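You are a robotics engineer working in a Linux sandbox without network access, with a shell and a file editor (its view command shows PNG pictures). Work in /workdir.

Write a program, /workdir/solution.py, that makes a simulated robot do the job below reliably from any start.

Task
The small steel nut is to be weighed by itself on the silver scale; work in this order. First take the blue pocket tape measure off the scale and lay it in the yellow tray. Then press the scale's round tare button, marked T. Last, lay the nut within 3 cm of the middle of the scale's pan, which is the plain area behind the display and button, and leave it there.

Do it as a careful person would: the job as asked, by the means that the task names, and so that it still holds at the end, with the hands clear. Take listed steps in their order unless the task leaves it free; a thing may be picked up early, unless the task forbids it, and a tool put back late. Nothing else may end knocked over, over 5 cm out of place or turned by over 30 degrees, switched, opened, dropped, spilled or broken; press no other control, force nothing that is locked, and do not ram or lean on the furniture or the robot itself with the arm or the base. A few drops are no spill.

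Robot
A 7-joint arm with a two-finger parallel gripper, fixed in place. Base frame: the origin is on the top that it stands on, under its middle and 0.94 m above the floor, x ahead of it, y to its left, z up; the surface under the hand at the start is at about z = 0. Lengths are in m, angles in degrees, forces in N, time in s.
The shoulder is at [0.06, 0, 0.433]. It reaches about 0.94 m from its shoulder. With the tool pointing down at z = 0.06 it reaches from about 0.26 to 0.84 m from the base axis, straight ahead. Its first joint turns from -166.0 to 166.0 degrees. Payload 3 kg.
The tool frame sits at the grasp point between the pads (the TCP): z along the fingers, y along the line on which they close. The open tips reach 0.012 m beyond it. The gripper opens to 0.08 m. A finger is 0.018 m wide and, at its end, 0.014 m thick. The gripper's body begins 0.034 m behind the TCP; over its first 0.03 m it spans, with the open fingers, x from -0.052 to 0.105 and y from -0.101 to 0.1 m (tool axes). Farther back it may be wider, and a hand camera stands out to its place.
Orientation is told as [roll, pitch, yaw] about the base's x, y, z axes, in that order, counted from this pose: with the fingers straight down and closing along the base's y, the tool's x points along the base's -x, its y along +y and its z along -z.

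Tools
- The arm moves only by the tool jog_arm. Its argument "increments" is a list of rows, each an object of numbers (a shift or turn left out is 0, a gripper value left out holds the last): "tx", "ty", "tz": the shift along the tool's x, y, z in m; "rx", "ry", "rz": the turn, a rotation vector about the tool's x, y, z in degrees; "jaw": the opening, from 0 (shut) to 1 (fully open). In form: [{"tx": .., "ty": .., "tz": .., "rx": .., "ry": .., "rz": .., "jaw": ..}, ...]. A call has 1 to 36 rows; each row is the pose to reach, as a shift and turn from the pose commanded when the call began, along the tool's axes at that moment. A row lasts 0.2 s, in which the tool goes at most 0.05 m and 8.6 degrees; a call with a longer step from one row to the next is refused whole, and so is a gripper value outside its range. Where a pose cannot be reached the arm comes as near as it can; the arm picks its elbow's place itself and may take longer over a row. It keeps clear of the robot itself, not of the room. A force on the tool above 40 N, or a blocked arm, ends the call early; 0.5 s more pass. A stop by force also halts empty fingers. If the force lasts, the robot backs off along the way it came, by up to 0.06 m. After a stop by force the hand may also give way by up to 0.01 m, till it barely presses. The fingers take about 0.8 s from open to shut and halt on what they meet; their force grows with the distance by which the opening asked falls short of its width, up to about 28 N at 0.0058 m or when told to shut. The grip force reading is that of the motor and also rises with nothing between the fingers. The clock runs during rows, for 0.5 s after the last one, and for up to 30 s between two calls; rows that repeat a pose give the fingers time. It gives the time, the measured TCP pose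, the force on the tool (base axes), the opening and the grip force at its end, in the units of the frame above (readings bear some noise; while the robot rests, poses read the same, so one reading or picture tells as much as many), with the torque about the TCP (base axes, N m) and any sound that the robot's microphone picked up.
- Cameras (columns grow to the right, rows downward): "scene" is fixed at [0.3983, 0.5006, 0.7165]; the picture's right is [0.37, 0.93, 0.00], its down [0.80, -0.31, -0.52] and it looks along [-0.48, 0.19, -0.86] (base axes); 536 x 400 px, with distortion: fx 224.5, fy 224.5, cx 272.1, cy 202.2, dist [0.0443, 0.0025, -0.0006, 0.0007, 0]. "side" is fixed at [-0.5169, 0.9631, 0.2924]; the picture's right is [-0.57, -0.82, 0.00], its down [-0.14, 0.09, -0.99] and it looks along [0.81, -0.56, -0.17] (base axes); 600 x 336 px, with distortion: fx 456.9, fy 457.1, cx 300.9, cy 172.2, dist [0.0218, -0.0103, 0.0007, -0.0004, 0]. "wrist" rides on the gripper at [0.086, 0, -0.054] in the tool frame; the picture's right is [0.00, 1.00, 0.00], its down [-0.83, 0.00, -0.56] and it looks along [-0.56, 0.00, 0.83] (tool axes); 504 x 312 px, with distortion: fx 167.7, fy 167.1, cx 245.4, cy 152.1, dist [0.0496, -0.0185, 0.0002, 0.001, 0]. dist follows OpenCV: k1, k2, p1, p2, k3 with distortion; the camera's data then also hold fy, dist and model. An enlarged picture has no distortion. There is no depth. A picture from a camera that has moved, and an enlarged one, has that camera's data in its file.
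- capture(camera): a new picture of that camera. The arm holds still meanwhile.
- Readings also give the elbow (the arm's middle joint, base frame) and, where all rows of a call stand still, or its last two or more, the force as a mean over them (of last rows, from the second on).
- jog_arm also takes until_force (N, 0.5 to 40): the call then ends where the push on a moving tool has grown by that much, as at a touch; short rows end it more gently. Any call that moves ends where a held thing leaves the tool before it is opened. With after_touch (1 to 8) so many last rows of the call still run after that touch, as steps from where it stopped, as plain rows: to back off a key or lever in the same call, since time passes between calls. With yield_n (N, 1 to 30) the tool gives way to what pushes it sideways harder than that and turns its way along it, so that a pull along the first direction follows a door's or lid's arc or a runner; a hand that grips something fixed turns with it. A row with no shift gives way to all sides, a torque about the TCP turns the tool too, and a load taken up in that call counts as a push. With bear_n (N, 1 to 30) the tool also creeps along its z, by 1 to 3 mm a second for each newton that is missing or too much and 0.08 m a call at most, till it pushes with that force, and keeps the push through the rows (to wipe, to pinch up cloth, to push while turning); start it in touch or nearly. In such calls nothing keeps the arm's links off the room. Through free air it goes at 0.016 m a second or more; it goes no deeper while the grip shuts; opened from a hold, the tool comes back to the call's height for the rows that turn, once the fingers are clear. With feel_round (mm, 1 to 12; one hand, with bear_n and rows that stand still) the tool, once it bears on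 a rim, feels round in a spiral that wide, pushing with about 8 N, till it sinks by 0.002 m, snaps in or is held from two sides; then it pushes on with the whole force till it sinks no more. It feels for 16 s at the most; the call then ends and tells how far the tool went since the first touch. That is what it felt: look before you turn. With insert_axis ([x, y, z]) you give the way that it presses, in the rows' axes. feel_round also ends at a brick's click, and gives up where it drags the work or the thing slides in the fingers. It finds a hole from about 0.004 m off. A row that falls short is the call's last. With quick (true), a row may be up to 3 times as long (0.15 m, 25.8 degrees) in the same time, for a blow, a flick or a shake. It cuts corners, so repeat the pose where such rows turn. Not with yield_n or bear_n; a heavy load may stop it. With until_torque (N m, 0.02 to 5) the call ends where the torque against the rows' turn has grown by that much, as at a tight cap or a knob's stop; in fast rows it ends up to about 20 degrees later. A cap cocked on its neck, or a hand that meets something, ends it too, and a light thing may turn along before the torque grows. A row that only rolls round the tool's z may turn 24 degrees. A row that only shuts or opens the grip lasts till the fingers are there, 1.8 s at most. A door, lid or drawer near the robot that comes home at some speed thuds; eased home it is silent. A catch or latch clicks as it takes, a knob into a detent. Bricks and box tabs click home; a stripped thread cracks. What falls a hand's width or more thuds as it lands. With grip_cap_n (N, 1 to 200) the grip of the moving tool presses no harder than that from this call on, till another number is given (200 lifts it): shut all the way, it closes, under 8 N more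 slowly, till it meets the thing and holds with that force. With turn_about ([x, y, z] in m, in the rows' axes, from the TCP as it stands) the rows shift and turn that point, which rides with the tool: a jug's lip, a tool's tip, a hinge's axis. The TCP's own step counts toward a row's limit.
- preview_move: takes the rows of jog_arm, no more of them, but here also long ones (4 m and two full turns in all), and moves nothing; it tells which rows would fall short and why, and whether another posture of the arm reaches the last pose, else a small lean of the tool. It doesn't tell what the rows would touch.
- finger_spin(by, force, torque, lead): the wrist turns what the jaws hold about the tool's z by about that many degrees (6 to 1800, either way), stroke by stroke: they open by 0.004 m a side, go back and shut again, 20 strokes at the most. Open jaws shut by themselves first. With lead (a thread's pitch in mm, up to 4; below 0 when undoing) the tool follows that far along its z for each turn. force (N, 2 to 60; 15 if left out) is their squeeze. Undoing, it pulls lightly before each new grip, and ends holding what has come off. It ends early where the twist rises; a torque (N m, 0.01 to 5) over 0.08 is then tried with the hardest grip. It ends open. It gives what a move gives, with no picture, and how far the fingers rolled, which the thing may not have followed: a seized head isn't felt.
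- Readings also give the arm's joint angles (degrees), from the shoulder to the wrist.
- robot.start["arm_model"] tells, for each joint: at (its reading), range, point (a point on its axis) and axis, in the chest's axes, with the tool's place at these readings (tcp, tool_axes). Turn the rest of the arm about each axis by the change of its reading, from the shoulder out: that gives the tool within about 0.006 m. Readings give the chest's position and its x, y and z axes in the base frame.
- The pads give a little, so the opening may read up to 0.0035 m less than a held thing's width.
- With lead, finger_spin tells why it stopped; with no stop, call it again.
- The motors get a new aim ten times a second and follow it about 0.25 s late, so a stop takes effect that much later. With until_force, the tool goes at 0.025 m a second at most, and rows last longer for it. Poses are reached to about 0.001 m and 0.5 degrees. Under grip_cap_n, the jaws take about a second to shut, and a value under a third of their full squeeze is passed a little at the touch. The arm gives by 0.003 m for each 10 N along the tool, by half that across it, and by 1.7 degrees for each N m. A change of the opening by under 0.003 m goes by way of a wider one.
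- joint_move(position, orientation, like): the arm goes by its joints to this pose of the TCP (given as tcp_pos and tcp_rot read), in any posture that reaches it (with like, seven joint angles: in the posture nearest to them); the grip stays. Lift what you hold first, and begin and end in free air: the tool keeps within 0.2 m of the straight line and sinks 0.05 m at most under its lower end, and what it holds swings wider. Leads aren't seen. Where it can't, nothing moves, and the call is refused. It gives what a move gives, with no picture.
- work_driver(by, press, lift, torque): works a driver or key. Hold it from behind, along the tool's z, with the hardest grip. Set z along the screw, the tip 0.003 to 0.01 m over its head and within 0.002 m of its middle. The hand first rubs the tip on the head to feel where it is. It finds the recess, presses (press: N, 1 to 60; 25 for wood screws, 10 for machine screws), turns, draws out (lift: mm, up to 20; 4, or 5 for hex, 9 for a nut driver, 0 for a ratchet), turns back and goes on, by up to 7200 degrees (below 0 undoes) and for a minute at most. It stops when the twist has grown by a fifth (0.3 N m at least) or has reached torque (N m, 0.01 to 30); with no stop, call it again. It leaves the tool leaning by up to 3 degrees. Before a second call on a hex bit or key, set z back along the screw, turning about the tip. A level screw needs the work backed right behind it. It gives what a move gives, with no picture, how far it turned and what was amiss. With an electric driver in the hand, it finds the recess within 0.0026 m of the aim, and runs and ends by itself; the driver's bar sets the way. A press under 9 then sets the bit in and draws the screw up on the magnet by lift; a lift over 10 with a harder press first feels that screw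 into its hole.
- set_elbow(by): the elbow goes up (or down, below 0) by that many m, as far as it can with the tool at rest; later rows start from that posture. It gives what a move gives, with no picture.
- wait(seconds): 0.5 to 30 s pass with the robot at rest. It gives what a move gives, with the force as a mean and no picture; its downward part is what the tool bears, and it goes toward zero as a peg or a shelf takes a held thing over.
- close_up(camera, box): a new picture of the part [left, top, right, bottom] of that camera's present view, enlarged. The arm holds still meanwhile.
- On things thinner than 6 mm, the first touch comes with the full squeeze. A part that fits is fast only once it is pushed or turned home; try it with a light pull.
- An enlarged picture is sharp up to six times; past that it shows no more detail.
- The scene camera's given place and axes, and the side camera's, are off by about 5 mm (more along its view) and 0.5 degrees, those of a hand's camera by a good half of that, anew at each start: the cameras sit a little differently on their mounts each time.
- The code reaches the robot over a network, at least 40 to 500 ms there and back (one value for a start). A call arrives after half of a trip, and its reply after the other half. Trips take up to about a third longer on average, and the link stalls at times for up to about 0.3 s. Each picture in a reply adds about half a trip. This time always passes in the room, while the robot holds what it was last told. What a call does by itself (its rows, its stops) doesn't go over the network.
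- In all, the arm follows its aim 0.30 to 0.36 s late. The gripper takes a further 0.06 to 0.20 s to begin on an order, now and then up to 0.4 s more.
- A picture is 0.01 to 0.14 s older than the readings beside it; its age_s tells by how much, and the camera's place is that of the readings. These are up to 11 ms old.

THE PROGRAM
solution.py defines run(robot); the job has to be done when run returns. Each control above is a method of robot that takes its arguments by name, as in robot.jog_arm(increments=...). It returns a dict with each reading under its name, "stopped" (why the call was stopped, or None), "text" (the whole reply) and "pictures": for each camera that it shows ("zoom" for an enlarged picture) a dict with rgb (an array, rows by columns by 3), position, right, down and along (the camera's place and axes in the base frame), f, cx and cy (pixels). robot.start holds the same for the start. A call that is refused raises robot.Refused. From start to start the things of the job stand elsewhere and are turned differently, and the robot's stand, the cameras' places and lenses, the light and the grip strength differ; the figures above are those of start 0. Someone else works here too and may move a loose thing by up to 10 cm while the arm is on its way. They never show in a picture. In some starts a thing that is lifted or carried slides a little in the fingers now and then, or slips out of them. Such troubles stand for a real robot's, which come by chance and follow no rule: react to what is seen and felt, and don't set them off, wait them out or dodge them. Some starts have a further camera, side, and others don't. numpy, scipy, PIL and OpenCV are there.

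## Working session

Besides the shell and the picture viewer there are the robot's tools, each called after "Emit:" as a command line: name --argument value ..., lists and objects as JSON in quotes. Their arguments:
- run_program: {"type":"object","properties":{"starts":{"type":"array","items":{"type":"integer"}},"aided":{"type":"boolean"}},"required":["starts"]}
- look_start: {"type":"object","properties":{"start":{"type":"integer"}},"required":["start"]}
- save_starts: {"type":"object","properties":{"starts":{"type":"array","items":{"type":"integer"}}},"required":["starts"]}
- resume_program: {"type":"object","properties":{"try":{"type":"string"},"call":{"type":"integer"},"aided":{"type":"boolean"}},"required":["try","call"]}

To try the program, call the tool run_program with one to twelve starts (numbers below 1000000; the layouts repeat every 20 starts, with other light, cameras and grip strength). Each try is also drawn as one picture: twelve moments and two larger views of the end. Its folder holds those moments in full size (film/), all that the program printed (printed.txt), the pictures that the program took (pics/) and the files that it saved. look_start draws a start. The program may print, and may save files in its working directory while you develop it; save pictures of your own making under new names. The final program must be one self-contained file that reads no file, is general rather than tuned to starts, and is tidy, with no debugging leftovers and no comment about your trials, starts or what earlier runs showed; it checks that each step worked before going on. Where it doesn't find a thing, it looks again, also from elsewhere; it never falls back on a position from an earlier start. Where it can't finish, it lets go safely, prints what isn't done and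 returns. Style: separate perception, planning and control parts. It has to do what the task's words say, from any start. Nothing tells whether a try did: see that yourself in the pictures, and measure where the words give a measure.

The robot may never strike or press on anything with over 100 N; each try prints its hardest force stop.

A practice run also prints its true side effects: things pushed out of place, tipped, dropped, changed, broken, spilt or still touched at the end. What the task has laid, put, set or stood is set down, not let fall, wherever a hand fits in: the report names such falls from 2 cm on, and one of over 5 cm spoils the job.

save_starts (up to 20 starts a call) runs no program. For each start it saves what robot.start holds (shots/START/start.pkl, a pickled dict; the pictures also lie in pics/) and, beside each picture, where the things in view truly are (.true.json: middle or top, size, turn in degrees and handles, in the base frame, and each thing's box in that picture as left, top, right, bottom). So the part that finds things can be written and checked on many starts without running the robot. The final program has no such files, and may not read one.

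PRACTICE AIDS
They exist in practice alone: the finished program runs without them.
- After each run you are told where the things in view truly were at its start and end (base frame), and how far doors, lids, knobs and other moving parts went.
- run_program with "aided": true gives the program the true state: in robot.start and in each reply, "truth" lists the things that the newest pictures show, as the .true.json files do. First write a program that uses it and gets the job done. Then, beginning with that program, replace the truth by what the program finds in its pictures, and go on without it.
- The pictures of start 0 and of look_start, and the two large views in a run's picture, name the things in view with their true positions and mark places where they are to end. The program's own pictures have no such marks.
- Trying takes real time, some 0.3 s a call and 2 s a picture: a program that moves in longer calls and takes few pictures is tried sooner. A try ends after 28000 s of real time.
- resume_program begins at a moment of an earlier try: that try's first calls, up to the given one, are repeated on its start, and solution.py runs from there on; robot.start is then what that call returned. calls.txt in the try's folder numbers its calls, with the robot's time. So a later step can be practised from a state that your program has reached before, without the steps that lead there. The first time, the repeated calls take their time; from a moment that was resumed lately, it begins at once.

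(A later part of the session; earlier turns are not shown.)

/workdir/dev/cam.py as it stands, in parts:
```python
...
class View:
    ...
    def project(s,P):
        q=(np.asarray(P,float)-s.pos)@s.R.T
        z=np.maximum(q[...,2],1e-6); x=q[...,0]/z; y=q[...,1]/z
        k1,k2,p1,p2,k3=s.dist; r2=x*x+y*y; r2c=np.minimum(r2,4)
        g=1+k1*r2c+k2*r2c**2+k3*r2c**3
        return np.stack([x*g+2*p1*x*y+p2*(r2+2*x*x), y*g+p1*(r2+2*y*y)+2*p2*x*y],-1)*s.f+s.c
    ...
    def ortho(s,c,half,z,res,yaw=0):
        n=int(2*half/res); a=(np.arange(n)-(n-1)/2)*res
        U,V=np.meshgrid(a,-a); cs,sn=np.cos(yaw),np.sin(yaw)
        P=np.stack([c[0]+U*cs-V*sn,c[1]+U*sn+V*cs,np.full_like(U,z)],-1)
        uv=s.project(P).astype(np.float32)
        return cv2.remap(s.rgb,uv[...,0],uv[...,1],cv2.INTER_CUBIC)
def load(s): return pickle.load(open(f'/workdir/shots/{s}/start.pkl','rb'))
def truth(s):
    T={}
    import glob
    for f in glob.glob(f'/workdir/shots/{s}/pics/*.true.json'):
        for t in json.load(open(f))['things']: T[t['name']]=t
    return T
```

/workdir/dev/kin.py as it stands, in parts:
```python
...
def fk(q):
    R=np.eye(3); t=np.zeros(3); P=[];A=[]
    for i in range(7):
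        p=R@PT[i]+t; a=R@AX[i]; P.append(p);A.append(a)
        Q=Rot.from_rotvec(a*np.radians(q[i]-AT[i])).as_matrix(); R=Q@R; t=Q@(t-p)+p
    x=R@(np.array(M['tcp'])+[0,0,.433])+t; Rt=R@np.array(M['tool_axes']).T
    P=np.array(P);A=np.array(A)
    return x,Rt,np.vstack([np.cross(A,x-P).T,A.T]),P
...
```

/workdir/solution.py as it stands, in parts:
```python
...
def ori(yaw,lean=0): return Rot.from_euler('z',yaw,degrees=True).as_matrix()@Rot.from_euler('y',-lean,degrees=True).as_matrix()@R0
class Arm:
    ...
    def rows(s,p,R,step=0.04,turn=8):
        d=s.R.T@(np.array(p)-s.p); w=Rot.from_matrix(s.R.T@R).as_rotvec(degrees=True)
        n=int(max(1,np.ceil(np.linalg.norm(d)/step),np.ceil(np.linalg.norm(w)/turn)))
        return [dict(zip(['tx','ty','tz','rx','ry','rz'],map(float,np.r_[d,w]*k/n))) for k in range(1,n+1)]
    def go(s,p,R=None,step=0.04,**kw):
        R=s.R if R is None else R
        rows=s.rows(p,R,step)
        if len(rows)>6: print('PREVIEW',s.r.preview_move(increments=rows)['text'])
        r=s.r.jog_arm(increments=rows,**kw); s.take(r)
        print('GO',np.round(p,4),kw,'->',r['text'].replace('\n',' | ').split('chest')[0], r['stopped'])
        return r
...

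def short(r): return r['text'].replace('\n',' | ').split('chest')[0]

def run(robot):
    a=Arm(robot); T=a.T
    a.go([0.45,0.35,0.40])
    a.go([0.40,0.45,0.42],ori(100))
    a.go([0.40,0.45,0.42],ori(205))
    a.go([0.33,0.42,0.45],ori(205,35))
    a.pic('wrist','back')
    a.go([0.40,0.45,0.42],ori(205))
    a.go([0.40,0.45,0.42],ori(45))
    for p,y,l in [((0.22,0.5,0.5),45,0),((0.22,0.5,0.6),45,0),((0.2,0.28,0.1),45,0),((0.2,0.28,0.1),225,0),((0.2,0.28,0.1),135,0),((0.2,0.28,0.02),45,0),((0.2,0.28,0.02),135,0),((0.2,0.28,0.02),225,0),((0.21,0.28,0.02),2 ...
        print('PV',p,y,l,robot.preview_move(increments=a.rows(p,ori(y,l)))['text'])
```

```bash
cd /workdir; d=$(ls -d runs/* | tail -1); sed -e 's/contact_force.*joint angles/ J/' $d/printed.txt | head -22| cut -c1-400; python3 -c "
import cv2,glob
f=sorted(glob.glob('$d/pics/*wrist.png'))[-1]; cv2.imwrite('dev/v/a.png',cv2.resize(cv2.imread(f),None,fx=2,fy=2,interpolation=cv2.INTER_CUBIC))"
```

```text
GO [0.45 0.35 0.4 ] {} -> time_s: 1.8 | tcp_pos: [0.4506, 0.3504, 0.3993] | tcp_rot: [-0.1, 0.0, 0.0] |  J: [36.6, -1.9, 5.2, 125.8, 0.1, 56.2, 41.8] | elbow: [0.1147, 0.0481, 0.7494] | joints allow a turn about the tool's z of: [70.0, -250.0] |  None
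PREVIEW every row is in reach
GO [0.4  0.45 0.42] {} -> time_s: 6.2 | tcp_pos: [0.3992, 0.45, 0.4206] | tcp_rot: [0.0, 0.0, 100.1] |  J: [41.0, 3.3, 12.2, 116.1, -0.8, 60.7, -46.5] | elbow: [0.1232, 0.0793, 0.7443] | joints allow a turn about the tool's z of: [160.0, -160.0] |  None
PREVIEW every row is in reach
GO [0.4  0.45 0.42] {} -> time_s: 10.7 | tcp_pos: [0.4007, 0.4492, 0.4207] | tcp_rot: [0.0, 0.0, -155.1] |  J: [37.1, 3.4, 16.0, 116.0, -1.1, 60.7, -151.3] | elbow: [0.123, 0.0744, 0.7438] | joints allow a turn about the tool's z of: [270.0, -50.0] |  None
GO [0.33 0.42 0.45] {} -> time_s: 12.9 | tcp_pos: [0.3302, 0.42, 0.4504] | tcp_rot: [-0.1, -34.6, -155.1] |  J: [35.4, 10.9, 16.8, 100.9, 12.5, 99.6, -153.4] | elbow: [0.1574, 0.0984, 0.7292] | joints allow a turn about the tool's z of: [270.0, -50.0] |  None
PIC back
GO [0.4  0.45 0.42] {} -> time_s: 15.8 | tcp_pos: [0.3988, 0.4505, 0.4188] | tcp_rot: [-0.1, -0.5, -155.0] |  J: [36.5, 3.8, 16.8, 115.8, -0.9, 61.0, -151.3] | elbow: [0.1243, 0.0789, 0.7446] | joints allow a turn about the tool's z of: [270.0, -50.0] |  None
PREVIEW every row is in reach
GO [0.4  0.45 0.42] {} -> time_s: 21.6 | tcp_pos: [0.4004, 0.45, 0.4199] | tcp_rot: [0.1, -0.2, 45.2] |  J: [39.0, 3.4, 14.1, 116.2, -0.9, 60.3, 8.4] | elbow: [0.1246, 0.0783, 0.743] | joints allow a turn about the tool's z of: [110.0, -210.0] |  None
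PV (0.22, 0.5, 0.5) 45 0 every row is in reach
PV (0.22, 0.5, 0.6) 45 0 every row is in reach
PV (0.2, 0.28, 0.1) 45 0 every row is in reach
PV (0.2, 0.28, 0.1) 225 0 every row is in reach
PV (0.2, 0.28, 0.1) 135 0 every row is in reach
PV (0.2, 0.28, 0.02) 45 0 would fall short: row 12 (row 12: the arm would meet the robot's body; short by 0.031 m and 0.0 degrees; no clear posture reaches the last pose from here; it does with the tool turned by [-11.0, 11.0, 0.0] degrees about the base axes)
PV (0.2, 0.28, 0.02) 135 0 would fall short: row 12 (row 12: the arm would meet the robot's body; short by 0.034 m and 6.0 degrees; no clear posture reaches the last pose from here; it does with the tool turned by [-30.0, 0.0, 0.0] degrees about the base axes)
PV (0.2, 0.28, 0.02) 225 0 every row is in reach
PV (0.21, 0.28, 0.02) 225 0 every row is in reach
PV (0.23, 0.3, 0.02) 225 0 every row is in reach
PV (0.23, 0.3, 0.02) 135 0 every row is in reach
PV (0.23, 0.3, 0.02) 45 0 every row is in reach
```

View /workdir/dev/v/a.png

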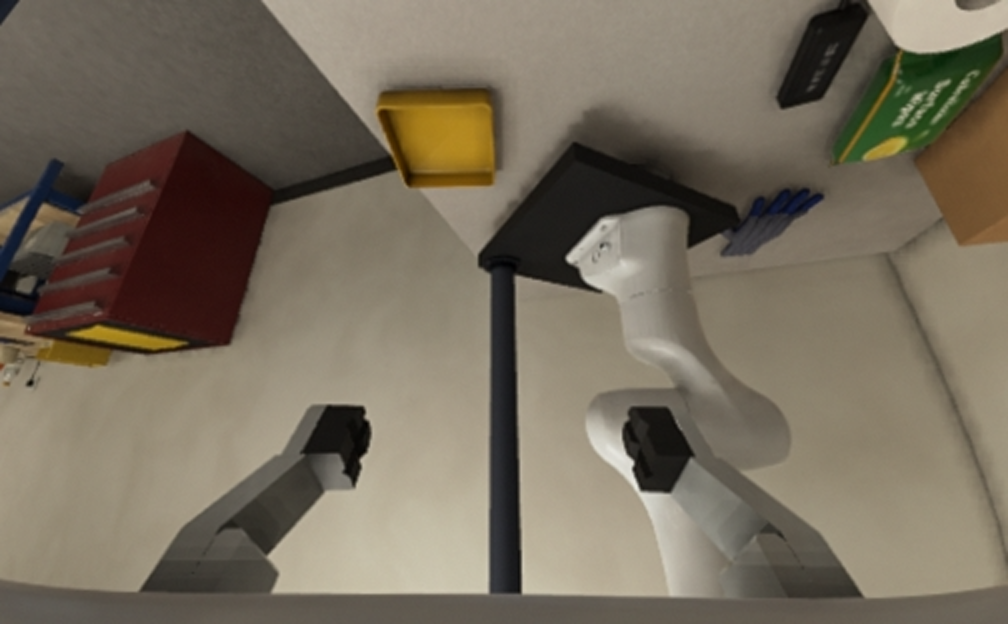

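```bash
cd /workdir/dev; cat >> cam.py <<'EOF'
def pic(f):
    p=json.load(open(f.replace('.png','.json'))); p['rgb']=cv2.imread(f)[:,:,::-1].copy(); return p
EOF
python3 -c "
from kin import *
import glob
v=View(pic(sorted(glob.glob('../runs/005_start10/pics/*wrist.png'))[-1]))
for z in np.arange(0.1,1.0,0.1): print(round(z,1), v.project([-0.165,0.17,z])*2)
v=View(load(0)['pictures']['scene'])
np.set_printoptions(precision=3,suppress=True)
for q in [[52.3,-50.9,65.1,157.0,52.2,63.1,75.7],[10.7, -61.2, 88.9, 119.3, 63.8, 77.4, 74.0],[-6.9, -87.1, 79.4, 119.5, 82.3, 98.0, 38.9],[27.2, -79.1, 73.2, 150.8, 70.2, 88.7, 49.7]]:
    P=fk(q)[3]; print(P[2:5].ravel(), v.project(P[3:5]).ravel())
ims=[cv2.imread(f) for f in [sorted(glob.glob('../runs/002_start0/film/*'))[-1],sorted(glob.glob('../runs/004_start0/film/*'))[-1]]]
cv2.imwrite('v/a.png',np.hstack([cv2.resize(i[:i.shape[0]*2//3,:i.shape[1]//2],None,fx=2,fy=2) for i in ims]))
"
```

```text
0.1 [499.94528009 263.86476799]
0.2 [500.35980248 306.48668442]
0.3 [500.84996244 353.74757789]
0.4 [501.43627301 406.76483587]
0.5 [502.14286407 467.01017641]
0.6 [502.99415293 536.28603924]
0.7 [504.00409195 616.39587106]
0.8 [505.14646861 707.89317407]
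0.9 [506.27688234 806.20245612]
[-0.09  -0.194  0.632 -0.136 -0.131  0.659 -0.109  0.239  0.531] [-873.327  -88.32   -25.436   46.058]
[-0.212 -0.051  0.585 -0.227  0.03   0.587 -0.193  0.418  0.537] [-292.411  -37.101  107.122    4.766]
[-0.253  0.038  0.449 -0.243  0.118  0.464 -0.079  0.47   0.527] [-50.788  60.267 149.063  38.248]
[-0.216 -0.142  0.493 -0.248 -0.07   0.516 -0.091  0.29   0.534] [-287.365   32.971   14.597   44.999]
```

View /workdir/dev/v/a.png

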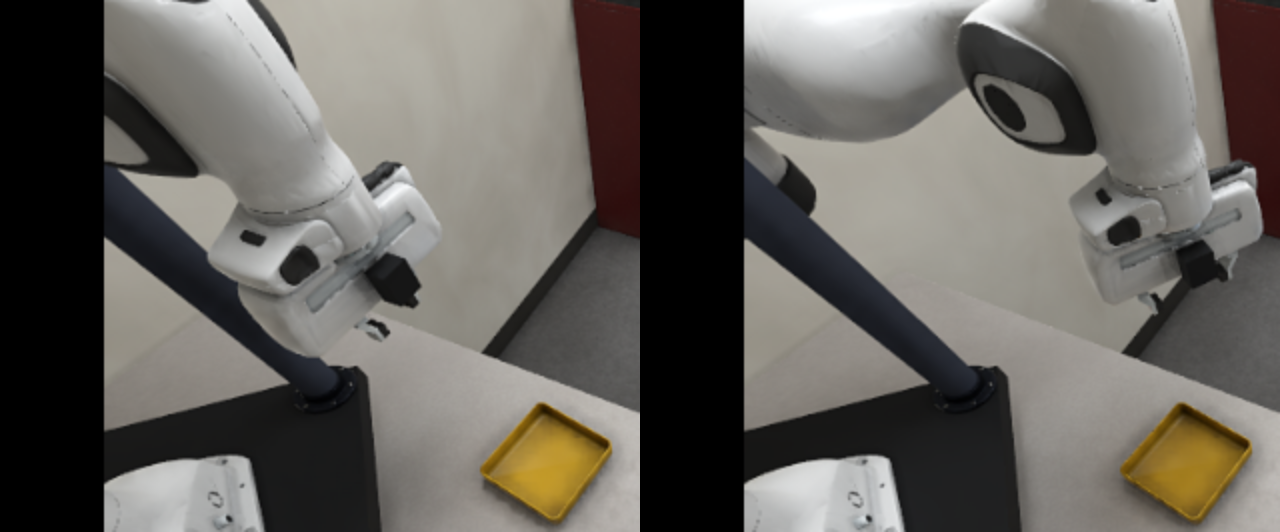

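```bash
cd /workdir; python3 - <<'EOF'
s=open('solution.py').read()
s=s[:s.index('def run')]+'''
def short(r): return r['text'].replace('\\n',' | ').split('chest')[0]
def run(robot):
    a=Arm(robot); T=a.T
    p0=a.p.copy()
    for d,y,l in [((0.15,0,0),0,0),((0.15,0,0),60,0),((0.15,0.15,0),60,0),((0,0.15,0),0,0),((0,0.2,0),90,0),((0,0,0.15),0,0),((0,0,-0.15),0,0),((0.2,0,-0.15),0,0),((0.2,0.1,0.15),0,0),((0.3,0,0.25),0,0),((0,0,0),90,0),((0,0,0),0,25),((0,0,0),0,-25),((0.1,0,0),0,25),((0.1,0,0),0,-25),((0.02,0,0),0,0),((0.04,0,0),0,0),((0.1,-0.03,0),0,0)]:
        print('PV',d,y,l,robot.preview_move(increments=a.rows(p0+d,ori(y,l),step=0.02))['text'][:170])
    for p,y,like in [(p0,0,[114,-25,0,157,0,48,114]),(p0,60,[114,-25,0,157,0,48,54]),((0,0.5,0.33),60,[97,0,0,135,0,45,37]),((0.2,0.5,0.33),60,[75,0,0,135,0,45,15]),((0.2,0.5,0.33),0,None),((0.3,0.3,0.33),0,None),((0.1,0.4,0.4),0,None),((0.28,0.62,0.3),45,None)]:
        try:
            r=robot.joint_move(position=list(map(float,p)),orientation=[0,0,y],**({'like':like} if like else {})); print('JM',p,y,like,short(r)); break
        except robot.Refused as e: print('JM',p,y,like,e)
'''
open('solution.py','w').write(s)
EOF
```

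```text
(no output)
```

Emit:
run_program --starts '[0]'

```text
start 0: the program ran to its end; ended at 8 s after 26 calls; force stops 0; side effects: none; picture: runs/006_start0/film.png
truly, at the start (base frame, m): pocket tape measure middle [0.335, 0.679, 0.034], turned -135.0 degrees; yellow to test tray top [0.044, 0.46, 0.002], turned -53.0 degrees; parts scale tare button middle [0.225, 0.715, 0.019], slid to -0.0 (shut 0.0, open 0.002); nut middle [0.163, 0.658, 0.004], turned -135.0 degrees; parts scale pan top [0.338, 0.68, 0.018], turned -135.0 degrees; yellow tray middle [0.044, 0.46, 0.018], turned -53.0 degrees
truly, at the end (base frame, m): pocket tape measure middle [0.335, 0.679, 0.034], turned -135.0 degrees; yellow to test tray top [0.044, 0.46, 0.002], turned -53.0 degrees; parts scale tare button middle [0.225, 0.715, 0.019], slid to -0.0 (shut 0.0, open 0.002); nut middle [0.163, 0.658, 0.004], turned -135.0 degrees; parts scale pan top [0.338, 0.68, 0.018], turned -135.0 degrees; yellow tray middle [0.044, 0.46, 0.018], turned -53.0 degrees
truly, parts that move: parts scale tare button slides from 0 (shut) to 2 (open) mm: -0 at the start, -0 to -0 on the way, -0 at the end
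osture of the arm reaches the last pose)
PV (0.15, 0.15, 0) 60 0 would fall short: row 4, 5, 6, 7, 8, 9, 10, 11 (row 4: the arm would meet the robot's body; short by 0.02 m and 5.0 degrees; another posture of the arm reaches the last p
PV (0, 0.15, 0) 0 0 every row is in reach
PV (0, 0.2, 0) 90 0 every row is in reach
PV (0, 0, 0.15) 0 0 every row is in reach
PV (0, 0, -0.15) 0 0 every row is in reach
PV (0.2, 0, -0.15) 0 0 would fall short: row 5, 6, 7, 8, 9, 10, 11, 12, 13 (row 5: the arm would meet the robot's body; short by 0.009 m and 0.0 degrees; another posture of the arm reaches the 
PV (0.2, 0.1, 0.15) 0 0 would fall short: row 4, 5, 6, 7, 8, 9, 10, 11, 12, 13, 14 (row 4: the arm would meet the robot's body; short by 0.01 m and 0.0 degrees; another posture of the arm reache
PV (0.3, 0, 0.25) 0 0 would fall short: row 5, 6, 7, 8, 9, 10, 11, 12, 13, 14, 15, 16, 17, 18, 19, 20 (row 5: the arm would meet the robot's body; short by 0.01 m and 0.0 degrees; another post
PV (0, 0, 0) 90 0 every row is in reach
PV (0, 0, 0) 0 25 would fall short: row 1, 2, 3, 4 (row 1: the arm would meet the robot's body; short by 0.0 m and 6.0 degrees; no clear posture reaches the last pose from here; it does wi
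PV (0, 0, 0) 0 -25 would fall short: row 4 (row 4: the arm would meet the robot's body; short by 0.0 m and 9.0 degrees; another posture of the arm reaches the last pose)
PV (0.1, 0, 0) 0 25 every row is in reach
PV (0.1, 0, 0) 0 -25 would fall short: row 2, 3, 4, 5 (row 2: the arm would meet the robot's body; short by 0.01 m and 3.0 degrees; another posture of the arm reaches the last pose)
PV (0.02, 0, 0) 0 0 every row is in reach
PV (0.04, 0, 0) 0 0 every row is in reach
PV (0.1, -0.03, 0) 0 0 would fall short: row 5, 6 (row 5: the arm would meet the robot's body; short by 0.009 m and 0.0 degrees; another posture of the arm reaches the last pose)
JM [-0.0874  0.3242  0.3235] 0 [114, -25, 0, 157, 0, 48, 114] it found no way there; nothing moved
JM [-0.0874  0.3242  0.3235] 60 [114, -25, 0, 157, 0, 48, 54] it found no way there; nothing moved
JM (0, 0.5, 0.33) 60 [97, 0, 0, 135, 0, 45, 37] it found no way there; nothing moved
JM (0.2, 0.5, 0.33) 60 [75, 0, 0, 135, 0, 45, 15] it found no way there; nothing moved
JM (0.2, 0.5, 0.33) 0 None it found no way there; nothing moved
JM (0.3, 0.3, 0.33) 0 None it found no way there; nothing moved
JM (0.1, 0.4, 0.4) 0 None it found no way there; nothing moved
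JM (0.28, 0.62, 0.3) 45 None it found no way there; nothing moved
```

```bash
cd /workdir; d=$(ls -d runs/* | tail -1); sed -e 's/contact_force.*joint angles/ J/' $d/printed.txt | head -12| cut -c1-400
```

```text
PV (0.15, 0, 0) 0 0 would fall short: row 4, 5, 6, 7, 8 (row 4: the arm would meet the robot's body; short by 0.01 m and 0.0 degrees; another posture of the arm reaches the last pose)
PV (0.15, 0, 0) 60 0 would fall short: row 4, 5, 6, 7, 8 (row 4: the arm would meet the robot's body; short by 0.009 m and 4.0 degrees; another posture of the arm reaches the last pose)
PV (0.15, 0.15, 0) 60 0 would fall short: row 4, 5, 6, 7, 8, 9, 10, 11 (row 4: the arm would meet the robot's body; short by 0.02 m and 5.0 degrees; another posture of the arm reaches the last p
PV (0, 0.15, 0) 0 0 every row is in reach
PV (0, 0.2, 0) 90 0 every row is in reach
PV (0, 0, 0.15) 0 0 every row is in reach
PV (0, 0, -0.15) 0 0 every row is in reach
PV (0.2, 0, -0.15) 0 0 would fall short: row 5, 6, 7, 8, 9, 10, 11, 12, 13 (row 5: the arm would meet the robot's body; short by 0.009 m and 0.0 degrees; another posture of the arm reaches the 
PV (0.2, 0.1, 0.15) 0 0 would fall short: row 4, 5, 6, 7, 8, 9, 10, 11, 12, 13, 14 (row 4: the arm would meet the robot's body; short by 0.01 m and 0.0 degrees; another posture of the arm reache
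PV (0.3, 0, 0.25) 0 0 would fall short: row 5, 6, 7, 8, 9, 10, 11, 12, 13, 14, 15, 16, 17, 18, 19, 20 (row 5: the arm would meet the robot's body; short by 0.01 m and 0.0 degrees; another post
PV (0, 0, 0) 90 0 every row is in reach
PV (0, 0, 0) 0 25 would fall short: row 1, 2, 3, 4 (row 1: the arm would meet the robot's body; short by 0.0 m and 6.0 degrees; no clear posture reaches the last pose from here; it does wi
```

```bash
cd /workdir; python3 - <<'EOF'
s=open('solution.py').read()
s=s[:s.index('def run')]+'''
def run(robot):
    a=Arm(robot); T=a.T
    a.go([0.45,0.35,0.40])
    a.go([0.35,0.45,0.45],ori(100))
    a.go([0.35,0.45,0.45],ori(205))
    a.go([0.25,0.42,0.60],ori(205,75))
    a.pic('wrist','back')
    a.go([0.15,0.50,0.75],ori(230,85))
    a.pic('wrist','back')
'''
open('solution.py','w').write(s)
EOF
```

```text
(no output)
```

Emit:
run_program --starts '[7]' --aided true

```text
start 7: the program ran to its end; ended at 15 s after 11 calls; force stops 0; side effects: none; picture: runs/007_start7/film.png
truly, at the start (base frame, m): pocket tape measure middle [0.335, 0.608, 0.034], turned -135.0 degrees; yellow to test tray top [-0.006, 0.352, 0.002], turned -34.0 degrees; parts scale tare button middle [0.225, 0.644, 0.019], slid to -0.0 (shut 0.0, open 0.002); nut middle [0.163, 0.587, 0.004], turned -135.0 degrees; parts scale pan top [0.338, 0.61, 0.018], turned -135.0 degrees; parts scale middle [0.325, 0.622, 0.009], turned -135.0 degrees; yellow tray middle [-0.006, 0.352, 0.018], turned -34.0 degrees; work glove middle [0.343, 0.395, 0.011]
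truly, at the end (base frame, m): pocket tape measure middle [0.335, 0.608, 0.034], turned -135.0 degrees; yellow to test tray top [-0.006, 0.352, 0.002], turned -34.0 degrees; parts scale tare button middle [0.225, 0.644, 0.019], slid to -0.0 (shut 0.0, open 0.002); nut middle [0.163, 0.587, 0.004], turned -135.0 degrees; parts scale pan top [0.338, 0.61, 0.018], turned -135.0 degrees
truly, parts that move: parts scale tare button slides from 0 (shut) to 2 (open) mm: -0 at the start, -0 to -0 on the way, -0 at the end; laptop lid turns from 0 (shut) to 125 (open) degrees: 96 at the start, 96 to 96 on the way, 96 at the end
PREVIEW every row is in reach
GO [0.45 0.35 0.4 ] {} -> time_s: 3.0 | tcp_pos: [0.45, 0.3497, 0.4001] | tcp_rot: [0.0, 0.1, 0.1] | contact_force: [-0.8, -0.6, 0.6] | torque: [0.01, -0.02, 0.0] | finger_gap: 0.0797 | gripper_force: 0.1 | joint angles: [57.9, -2.2, -16.0, 125.8, -0.6, 56.3, 42.2] | elbow: [0.1175, 0.043, 0.7522] | joints allow a turn about the tool's z of: [70.0, -250.0] |  None
PREVIEW every row is in reach
GO [0.35 0.45 0.45] {} -> time_s: 6.5 | tcp_pos: [0.3498, 0.4507, 0.4499] | tcp_rot: [-0.2, 0.0, 99.9] | contact_force: [0.5, -0.7, 0.0] | torque: [0.01, 0.01, 0.0] | finger_gap: 0.0797 | gripper_force: 0.1 | joint angles: [64.7, -2.9, -7.3, 119.2, -0.6, 63.6, -42.2] | elbow: [0.0994, 0.0541, 0.7544] | joints allow a turn about the tool's z of: [160.0, -160.0] |  None
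PREVIEW every row is in reach
GO [0.35 0.45 0.45] {} -> time_s: 10.1 | tcp_pos: [0.3506, 0.4496, 0.4501] | tcp_rot: [-0.1, 0.1, -155.0] | contact_force: [-0.1, 0.4, 0.0] | torque: [0.03, 0.0, -0.01] | finger_gap: 0.0797 | gripper_force: 0.1 | joint angles: [64.0, -3.0, -6.8, 119.2, -0.3, 63.6, -147.6] | elbow: [0.0986, 0.0533, 0.7531] | joints allow a turn about the tool's z of: [260.0, -60.0] |  None
PREVIEW every row is in reach
GO [0.25 0.42 0.6 ] {} -> time_s: 12.9 | tcp_pos: [0.2501, 0.4205, 0.6013] | tcp_rot: [-0.1, -75.2, -155.1] | contact_force: [-0.2, 1.1, 0.0] | torque: [0.0, -0.02, 0.0] | finger_gap: 0.0797 | gripper_force: 0.0 | joint angles: [53.5, 21.5, -5.8, 78.1, 45.4, 146.7, -135.7] | elbow: [0.1789, 0.1472, 0.6973] | joints allow a turn about the tool's z of: [280.0, -70.0] |  None
PIC back
GO [0.15 0.5  0.75] {} -> time_s: 15.0 | tcp_pos: [0.1648, 0.489, 0.7267] | tcp_rot: [2.2, -83.7, -135.9] | contact_force: [0.1, 0.3, -0.6] | torque: [-0.04, 0.02, -0.03] | finger_gap: 0.0797 | gripper_force: 0.0 | joint angles: [57.9, 54.6, 18.4, 23.2, 93.3, 160.2, -68.0] | elbow: [0.1987, 0.2709, 0.5517] | out of reach, approached as far as the arm can: row 5 (row 5: the arm is stretched; short by 0.03 m and 4.0 degrees) | joints allow a turn about the tool's z of: [190.0, -150.0] |  None
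PIC back
```

Emit:
save_starts --starts '[20,40,60,21,24,41,44,26,29,37]'

```text
shots/20: start.pkl, pics/000_scene.true.json, pics/000_wrist.true.json, pics/000_side.true.json
shots/40: start.pkl, pics/000_scene.true.json, pics/000_wrist.true.json, pics/000_side.true.json
shots/60: start.pkl, pics/000_scene.true.json, pics/000_wrist.true.json, pics/000_side.true.json
shots/21: start.pkl, pics/000_scene.true.json, pics/000_wrist.true.json, pics/000_side.true.json
shots/24: start.pkl, pics/000_scene.true.json, pics/000_wrist.true.json, pics/000_side.true.json
shots/41: start.pkl, pics/000_scene.true.json, pics/000_wrist.true.json, pics/000_side.true.json
shots/44: start.pkl, pics/000_scene.true.json, pics/000_wrist.true.json, pics/000_side.true.json
shots/26: start.pkl, pics/000_scene.true.json, pics/000_wrist.true.json, pics/000_side.true.json
shots/29: start.pkl, pics/000_scene.true.json, pics/000_wrist.true.json, pics/000_side.true.json
shots/37: start.pkl, pics/000_scene.true.json, pics/000_wrist.true.json, pics/000_side.true.json
```

```bash
cd /workdir/dev; python3 -c "
from kin import *
import glob
for s in [20,40,60,21,41,24,44,26,29,37]:
    d=load(s); print(s,d['tcp_pos'],d['joint angles'],list(d['pictures']),[t['centre'] for n,t in truth(s).items() if n in('nut','yellow tray')])
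d=sorted(glob.glob('../runs/*'))[-1]; ims=[]
for f in sorted(glob.glob(d+'/pics/*wrist.png'))[1:]:
    v=View(pic(f)); im=cv2.resize(v.rgb[:,:,::-1],None,fx=1.7,fy=1.7,interpolation=cv2.INTER_CUBIC)
    for z in np.arange(0.1,1.5,0.1):
        u=np.clip(v.project([-0.165,0.17,z])*1.7,-2000,2000).astype(int); cv2.circle(im,tuple(map(int,u)),2,(0,255,0),-1); cv2.putText(im,' %.1f'%z,tuple(map(int,u)),0,0.4,(0,255,255))
    ims.append(im)
cv2.imwrite('v/a.png',np.hstack(ims))
"
```

```text
20 [-0.0137, 0.4233, 0.3316] [50.7, -17.7, 49.9, 147.4, 18.9, 45.8, 85.8] ['scene', 'wrist', 'side'] [[0.163, 0.658, 0.004], [0.044, 0.46, 0.018]]
40 [0.4809, 0.2871, 0.329] [33.7, 1.3, 0.6, 133.3, 0.0, 45.4, 34.3] ['scene', 'wrist', 'side'] [[0.163, 0.658, 0.004]]
60 [0.1046, 0.4348, 0.2751] [78.2, -3.2, 6.0, 148.9, 0.6, 34.3, 83.7] ['scene', 'wrist', 'side'] [[0.163, 0.658, 0.004], [0.044, 0.46, 0.018]]
21 [0.3857, 0.3537, 0.2366] [47.9, 8.4, -0.6, 141.3, 0.2, 30.3, 47.2] ['scene', 'wrist', 'side'] [[0.269, 0.622, 0.004], [0.19, 0.259, 0.018]]
41 [0.078, 0.5025, 0.297] [87.5, 3.7, 0.5, 135.8, 0.0, 40.4, 87.9] ['scene', 'wrist', 'side'] [[0.269, 0.622, 0.004], [0.19, 0.259, 0.018]]
24 [0.3821, 0.2991, 0.2534] [42.4, 0.4, 0.5, 148.9, 0.0, 30.7, 42.9] ['scene', 'wrist', 'side'] [[0.233, 0.587, 0.004], [0.035, 0.397, 0.018]]
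44 [0.1473, 0.4342, 0.2437] [78.6, 2.3, 0.0, 148.4, 0.0, 29.2, 78.6] ['scene', 'wrist', 'side'] [[0.233, 0.587, 0.004], [0.035, 0.397, 0.018]]
26 [0.3893, 0.3797, 0.2333] [45.3, 11.7, 3.7, 137.0, -1.5, 31.3, 50.2] ['scene', 'wrist', 'side'] [[0.233, 0.658, 0.004], [0.036, 0.459, 0.018]]
29 [-0.1716, 0.472, 0.2781] [129.6, 9.5, -13.4, 131.8, 3.5, 39.0, 113.6] ['scene', 'wrist', 'side'] [[0.233, 0.658, 0.004], [0.115, 0.482, 0.018]]
37 [0.4516, 0.3308, 0.3195] [40.0, 2.8, 0.2, 133.0, 0.0, 44.1, 40.2] ['scene', 'wrist', 'side'] [[0.198, 0.622, 0.004], [0.13, 0.338, 0.018]]
```

View /workdir/dev/v/a.png

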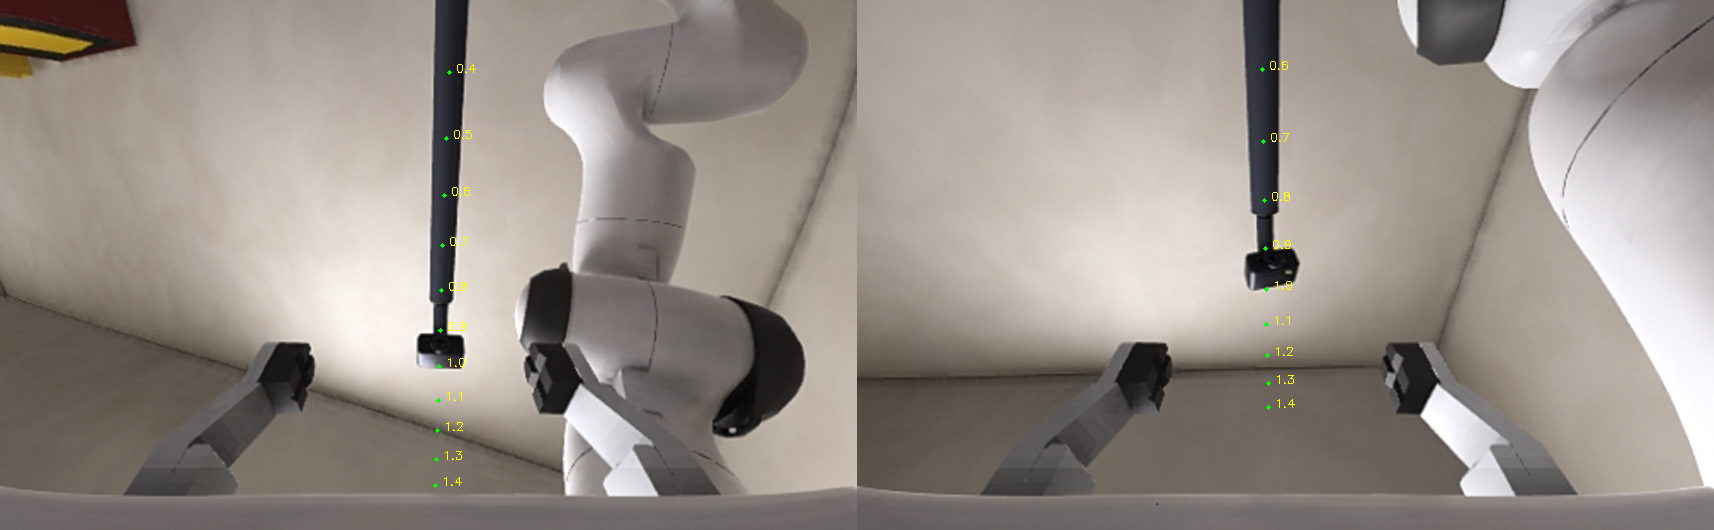

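Emit:
save_starts --starts '[100,101,102,103,104,105,106,107,108,109,110,111,112,113,114,115,116,117,118,119]'

```text
shots/100: start.pkl, pics/000_scene.true.json, pics/000_wrist.true.json, pics/000_side.true.json
shots/101: start.pkl, pics/000_scene.true.json, pics/000_wrist.true.json, pics/000_side.true.json
shots/102: start.pkl, pics/000_scene.true.json, pics/000_wrist.true.json, pics/000_side.true.json
shots/103: start.pkl, pics/000_scene.true.json, pics/000_wrist.true.json, pics/000_side.true.json
shots/104: start.pkl, pics/000_scene.true.json, pics/000_wrist.true.json, pics/000_side.true.json
shots/105: start.pkl, pics/000_scene.true.json, pics/000_wrist.true.json, pics/000_side.true.json
shots/106: start.pkl, pics/000_scene.true.json, pics/000_wrist.true.json, pics/000_side.true.json
shots/107: start.pkl, pics/000_scene.true.json, pics/000_wrist.true.json, pics/000_side.true.json
shots/108: start.pkl, pics/000_scene.true.json, pics/000_wrist.true.json, pics/000_side.true.json
shots/109: start.pkl, pics/000_scene.true.json, pics/000_wrist.true.json, pics/000_side.true.json
shots/110: start.pkl, pics/000_scene.true.json, pics/000_wrist.true.json, pics/000_side.true.json
shots/111: start.pkl, pics/000_scene.true.json, pics/000_wrist.true.json, pics/000_side.true.json
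shots/112: start.pkl, pics/000_scene.true.json, pics/000_wrist.true.json, pics/000_side.true.json
shots/113: start.pkl, pics/000_scene.true.json, pics/000_wrist.true.json, pics/000_side.true.json
shots/114: start.pkl, pics/000_scene.true.json, pics/000_wrist.true.json, pics/000_side.true.json
shots/115: start.pkl, pics/000_scene.true.json, pics/000_wrist.true.json, pics/000_side.true.json
shots/116: start.pkl, pics/000_scene.true.json, pics/000_wrist.true.json, pics/000_side.true.json
shots/117: start.pkl, pics/000_scene.true.json, pics/000_wrist.true.json, pics/000_side.true.json
shots/118: start.pkl, pics/000_scene.true.json, pics/000_wrist.true.json, pics/000_side.true.json
shots/119: start.pkl, pics/000_scene.true.json, pics/000_wrist.true.json, pics/000_side.true.json
```

Emit:
save_starts --starts '[120,121,122,123,124,125,126,127,128,129,130,131,132,133,134,135,136,137,138,139]'

```text
shots/120: start.pkl, pics/000_scene.true.json, pics/000_wrist.true.json, pics/000_side.true.json
shots/121: start.pkl, pics/000_scene.true.json, pics/000_wrist.true.json, pics/000_side.true.json
shots/122: start.pkl, pics/000_scene.true.json, pics/000_wrist.true.json, pics/000_side.true.json
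shots/123: start.pkl, pics/000_scene.true.json, pics/000_wrist.true.json, pics/000_side.true.json
shots/124: start.pkl, pics/000_scene.true.json, pics/000_wrist.true.json, pics/000_side.true.json
shots/125: start.pkl, pics/000_scene.true.json, pics/000_wrist.true.json, pics/000_side.true.json
shots/126: start.pkl, pics/000_scene.true.json, pics/000_wrist.true.json, pics/000_side.true.json
shots/127: start.pkl, pics/000_scene.true.json, pics/000_wrist.true.json, pics/000_side.true.json
shots/128: start.pkl, pics/000_scene.true.json, pics/000_wrist.true.json, pics/000_side.true.json
shots/129: start.pkl, pics/000_scene.true.json, pics/000_wrist.true.json, pics/000_side.true.json
shots/130: start.pkl, pics/000_scene.true.json, pics/000_wrist.true.json, pics/000_side.true.json
shots/131: start.pkl, pics/000_scene.true.json, pics/000_wrist.true.json, pics/000_side.true.json
shots/132: start.pkl, pics/000_scene.true.json, pics/000_wrist.true.json, pics/000_side.true.json
shots/133: start.pkl, pics/000_scene.true.json, pics/000_wrist.true.json, pics/000_side.true.json
shots/134: start.pkl, pics/000_scene.true.json, pics/000_wrist.true.json, pics/000_side.true.json
shots/135: start.pkl, pics/000_scene.true.json, pics/000_wrist.true.json, pics/000_side.true.json
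shots/136: start.pkl, pics/000_scene.true.json, pics/000_wrist.true.json, pics/000_side.true.json
shots/137: start.pkl, pics/000_scene.true.json, pics/000_wrist.true.json, pics/000_side.true.json
shots/138: start.pkl, pics/000_scene.true.json, pics/000_wrist.true.json, pics/000_side.true.json
shots/139: start.pkl, pics/000_scene.true.json, pics/000_wrist.true.json, pics/000_side.true.json
```

Emit:
save_starts --starts '[140,141,142,143,144,145,146,147,148,149,150,151,152,153,154,155,156,157,158,159]'

```text
shots/140: start.pkl, pics/000_scene.true.json, pics/000_wrist.true.json, pics/000_side.true.json
shots/141: start.pkl, pics/000_scene.true.json, pics/000_wrist.true.json, pics/000_side.true.json
shots/142: start.pkl, pics/000_scene.true.json, pics/000_wrist.true.json, pics/000_side.true.json
shots/143: start.pkl, pics/000_scene.true.json, pics/000_wrist.true.json, pics/000_side.true.json
shots/144: start.pkl, pics/000_scene.true.json, pics/000_wrist.true.json, pics/000_side.true.json
shots/145: start.pkl, pics/000_scene.true.json, pics/000_wrist.true.json, pics/000_side.true.json
shots/146: start.pkl, pics/000_scene.true.json, pics/000_wrist.true.json, pics/000_side.true.json
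shots/147: start.pkl, pics/000_scene.true.json, pics/000_wrist.true.json, pics/000_side.true.json
shots/148: start.pkl, pics/000_scene.true.json, pics/000_wrist.true.json, pics/000_side.true.json
shots/149: start.pkl, pics/000_scene.true.json, pics/000_wrist.true.json, pics/000_side.true.json
shots/150: start.pkl, pics/000_scene.true.json, pics/000_wrist.true.json, pics/000_side.true.json
shots/151: start.pkl, pics/000_scene.true.json, pics/000_wrist.true.json, pics/000_side.true.json
shots/152: start.pkl, pics/000_scene.true.json, pics/000_wrist.true.json, pics/000_side.true.json
shots/153: start.pkl, pics/000_scene.true.json, pics/000_wrist.true.json, pics/000_side.true.json
shots/154: start.pkl, pics/000_scene.true.json, pics/000_wrist.true.json, pics/000_side.true.json
shots/155: start.pkl, pics/000_scene.true.json, pics/000_wrist.true.json, pics/000_side.true.json
shots/156: start.pkl, pics/000_scene.true.json, pics/000_wrist.true.json, pics/000_side.true.json
shots/157: start.pkl, pics/000_scene.true.json, pics/000_wrist.true.json, pics/000_side.true.json
shots/158: start.pkl, pics/000_scene.true.json, pics/000_wrist.true.json, pics/000_side.true.json
shots/159: start.pkl, pics/000_scene.true.json, pics/000_wrist.true.json, pics/000_side.true.json
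```

```bash
cd /workdir/dev; python3 -c "
from kin import *
import glob,os
S=sorted(int(s) for s in os.listdir('../shots'))
A=[]
for s in S:
    d=load(s); p=np.array(d['tcp_pos']); az=np.degrees(np.arctan2(p[1],p[0]-0.06)); r=np.hypot(p[1],p[0]-0.06); A.append([az,r,p[2]])
    if az>95 or abs(d['joint angles'][2])>20: print(s,round(az),round(r,2),p[2],d['joint angles'])
    if len(d['pictures'])!=3: print(s,'no side')
print(np.min(A,0),np.max(A,0),len(A))
for s in [0,20,40,60,100,120,140]:
    p=load(s)['pictures']; print(s,p['scene']['position'],p['scene']['along'],p['scene']['f'],p['scene']['rgb'].shape,p['wrist']['f'],p['wrist']['cx'],p['wrist']['dist'])
"
```

```text
0 114 0.36 0.3235 [52.3, -50.9, 65.1, 157.0, 52.2, 63.1, 75.7]
1 98 0.46 0.31 [58.1, -6.0, 39.9, 144.0, 5.9, 40.8, 93.4]
3 99 0.49 0.3055 [99.7, 0.9, -0.5, 138.1, 0.1, 40.9, 99.0]
4 98 0.42 0.3108 [46.3, -17.8, 53.8, 150.2, 21.4, 42.5, 82.6]
6 117 0.55 0.3296 [127.5, 7.3, -10.9, 125.5, 1.9, 47.4, 115.4]
9 108 0.57 0.2452 [131.6, 20.9, -24.0, 122.7, 13.4, 38.8, 98.5]
16 105 0.56 0.3094 [127.2, 12.2, -23.0, 123.2, 6.7, 45.8, 99.9]
17 104 0.46 0.2818 [86.1, -1.1, 17.8, 144.9, 0.6, 36.1, 103.4]
18 107 0.57 0.3079 [125.8, 13.7, -19.4, 121.0, 6.3, 46.2, 102.5]
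20 100 0.43 0.3316 [50.7, -17.7, 49.9, 147.4, 18.9, 45.8, 85.8]
29 116 0.53 0.2781 [129.6, 9.5, -13.4, 131.8, 3.5, 39.0, 113.6]
120 115 0.36 0.2545 [44.0, -48.0, 80.9, 158.4, 64.2, 54.7, 70.4]
124 114 0.36 0.2859 [47.6, -50.0, 73.3, 158.2, 58.9, 59.0, 72.1]
125 100 0.46 0.283 [81.7, -1.4, 18.0, 145.0, 0.9, 36.1, 98.9]
127 110 0.5 0.2289 [131.5, 13.1, -21.1, 137.1, 9.1, 31.0, 103.0]
128 106 0.41 0.2709 [62.0, -8.4, 45.8, 153.0, 11.0, 33.4, 98.3]
132 101 0.56 0.262 [126.6, 16.8, -25.5, 125.8, 11.4, 39.5, 93.2]
135 94 0.38 0.312 [67.3, -20.1, 28.3, 157.5, 14.3, 41.3, 83.3]
136 97 0.48 0.3194 [85.3, -1.7, 11.3, 138.8, 0.5, 42.9, 96.3]
137 115 0.55 0.2424 [132.4, 17.5, -17.7, 127.4, 8.9, 36.2, 108.3]
140 99 0.38 0.2535 [57.1, -11.3, 44.9, 159.2, 16.2, 29.8, 87.3]
142 100 0.44 0.2927 [63.5, -5.8, 37.3, 147.2, 5.7, 37.6, 96.2]
144 104 0.43 0.2866 [59.4, -8.2, 45.3, 149.7, 9.8, 36.4, 96.5]
147 120 0.42 0.2919 [23.2, 59.7, 97.3, 144.9, -66.0, 69.5, -194.3]
150 115 0.5 0.2778 [125.1, 6.1, -9.8, 136.4, 1.7, 37.6, 114.0]
[-23.58892324   0.3556259    0.2259    ] [120.13498417   0.57276484   0.3335    ] 90
0 [0.3983 0.5006 0.7165] [-0.4814  0.1904 -0.8555] 224.5 (400, 536, 3) 167.7 245.4 [ 0.0496 -0.0185  0.0002  0.001   0.    ]
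20 [0.3984 0.6487 0.5566] [-0.4536 -0.3804 -0.806 ] 174.6 (400, 536, 3) 167.7 245.4 [ 0.0496 -0.0185  0.0002  0.001   0.    ]
40 [0.2211 0.65   0.7161] [ 0.3158  0.0139 -0.9487] 174.8 (400, 536, 3) 167.7 245.4 [ 0.0496 -0.0185  0.0002  0.001   0.    ]
60 [0.3981 0.6496 0.5565] [-0.5232 -0.1053 -0.8457] 206.3 (400, 536, 3) 167.7 245.4 [ 0.0496 -0.0185  0.0002  0.001   0.    ]
100 [0.3984 0.6493 0.7164] [-0.4724 -0.1974 -0.859 ] 202.8 (400, 536, 3) 167.7 245.4 [ 0.0496 -0.0185  0.0002  0.001   0.    ]
120 [0.3979 0.5001 0.7152] [-0.447   0.0288 -0.8941] 241.0 (400, 536, 3) 167.7 245.4 [ 0.0496 -0.0185  0.0002  0.001   0.    ]
140 [0.2204 0.499  0.5561] [ 0.0946 -0.2816 -0.9549] 177.9 (400, 536, 3) 167.7 245.4 [ 0.0496 -0.0185  0.0002  0.001   0.    ]
```

```bash
cd /workdir/dev; ls . ../runs; python3 -c "
from kin import *
np.set_printoptions(precision=3,suppress=True)
for s in [0,120,124,147,128,140,4]:
    d=load(s); q=d['joint angles']; x,R,J,P=fk(q); print(s,x,'E',P[3],'W',P[4],'ax6',J[3:,5],'ax5',J[3:,4])
ims=[]
for s in [120,124,147,0,11,14]:
    v=View(load(s)['pictures']['scene']); ims.append(v.rgb[:,:,::-1])
cv2.imwrite('v/a.png',np.vstack([np.hstack(ims[:3]),np.hstack(ims[3:])]))
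"
```

```text
.:
cam.py
explore1.py
kin.py
v

../runs:
002_start0
003_start0
004_start0
005_start10
006_start0
007_start7
0 [-0.087  0.324  0.323] E [-0.136 -0.131  0.659] W [-0.109  0.239  0.531] ax6 [-0.969  0.247  0.001] ax5 [ 0.22   0.864 -0.453]
120 [-0.088  0.324  0.254] E [-0.159 -0.098  0.654] W [-0.118  0.241  0.461] ax6 [-0.942  0.335  0.001] ax5 [ 0.273  0.769 -0.579]
124 [-0.084  0.325  0.286] E [-0.151 -0.114  0.654] W [-0.111  0.242  0.493] ax6 [-0.952  0.307  0.001] ax5 [ 0.263  0.816 -0.515]
147 [-0.153  0.367  0.292] E [0.274 0.181 0.601] W [-0.068  0.345  0.499] ax6 [-0.247 -0.969  0.001] ax5 [-0.908  0.231 -0.35 ]
128 [-0.056  0.398  0.271] E [0.013 0.037 0.754] W [-0.043  0.311  0.478] ax6 [-0.99  -0.144  0.   ] ax5 [-0.079  0.544 -0.835]
140 [0.002 0.376 0.254] E [0.009 0.028 0.754] W [-0.002  0.288  0.461] ax6 [-0.999  0.047  0.001] ax5 [ 0.023  0.497 -0.867]
4 [-0.001  0.415  0.311] E [-0.023  0.01   0.749] W [-0.012  0.327  0.518] ax6 [-0.992  0.128  0.   ] ax5 [ 0.086  0.671 -0.737]
```

View /workdir/dev/v/a.png

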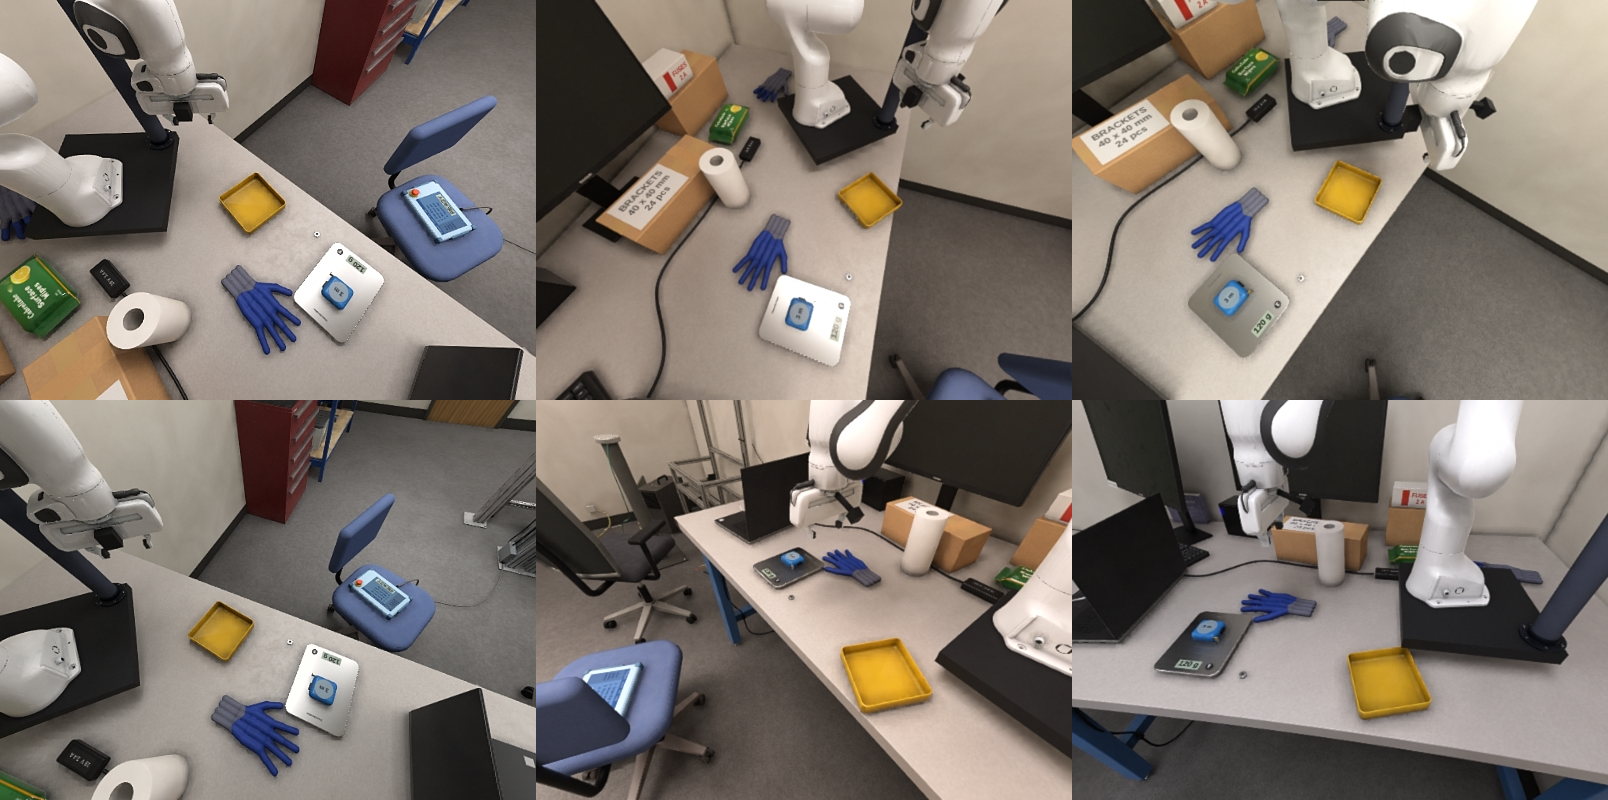

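```bash
cd /workdir/dev; python3 -c "
from kin import *
ims=[]
for s in [124,12,14]:
    v=View(load(s)['pictures']['scene']); im=v.ortho((0,0),1.1,0,0.004)[:,:,::-1].copy()
    for k in range(25,550,50):
        c=(0,255,0) if k!=275 else (0,0,255)
        cv2.line(im,(k,0),(k,550),c,1); cv2.line(im,(0,k),(550,k),c,1)
    ims.append(im)
cv2.imwrite('v/a.png',np.hstack(ims))
"
```

```text
(no output)
```

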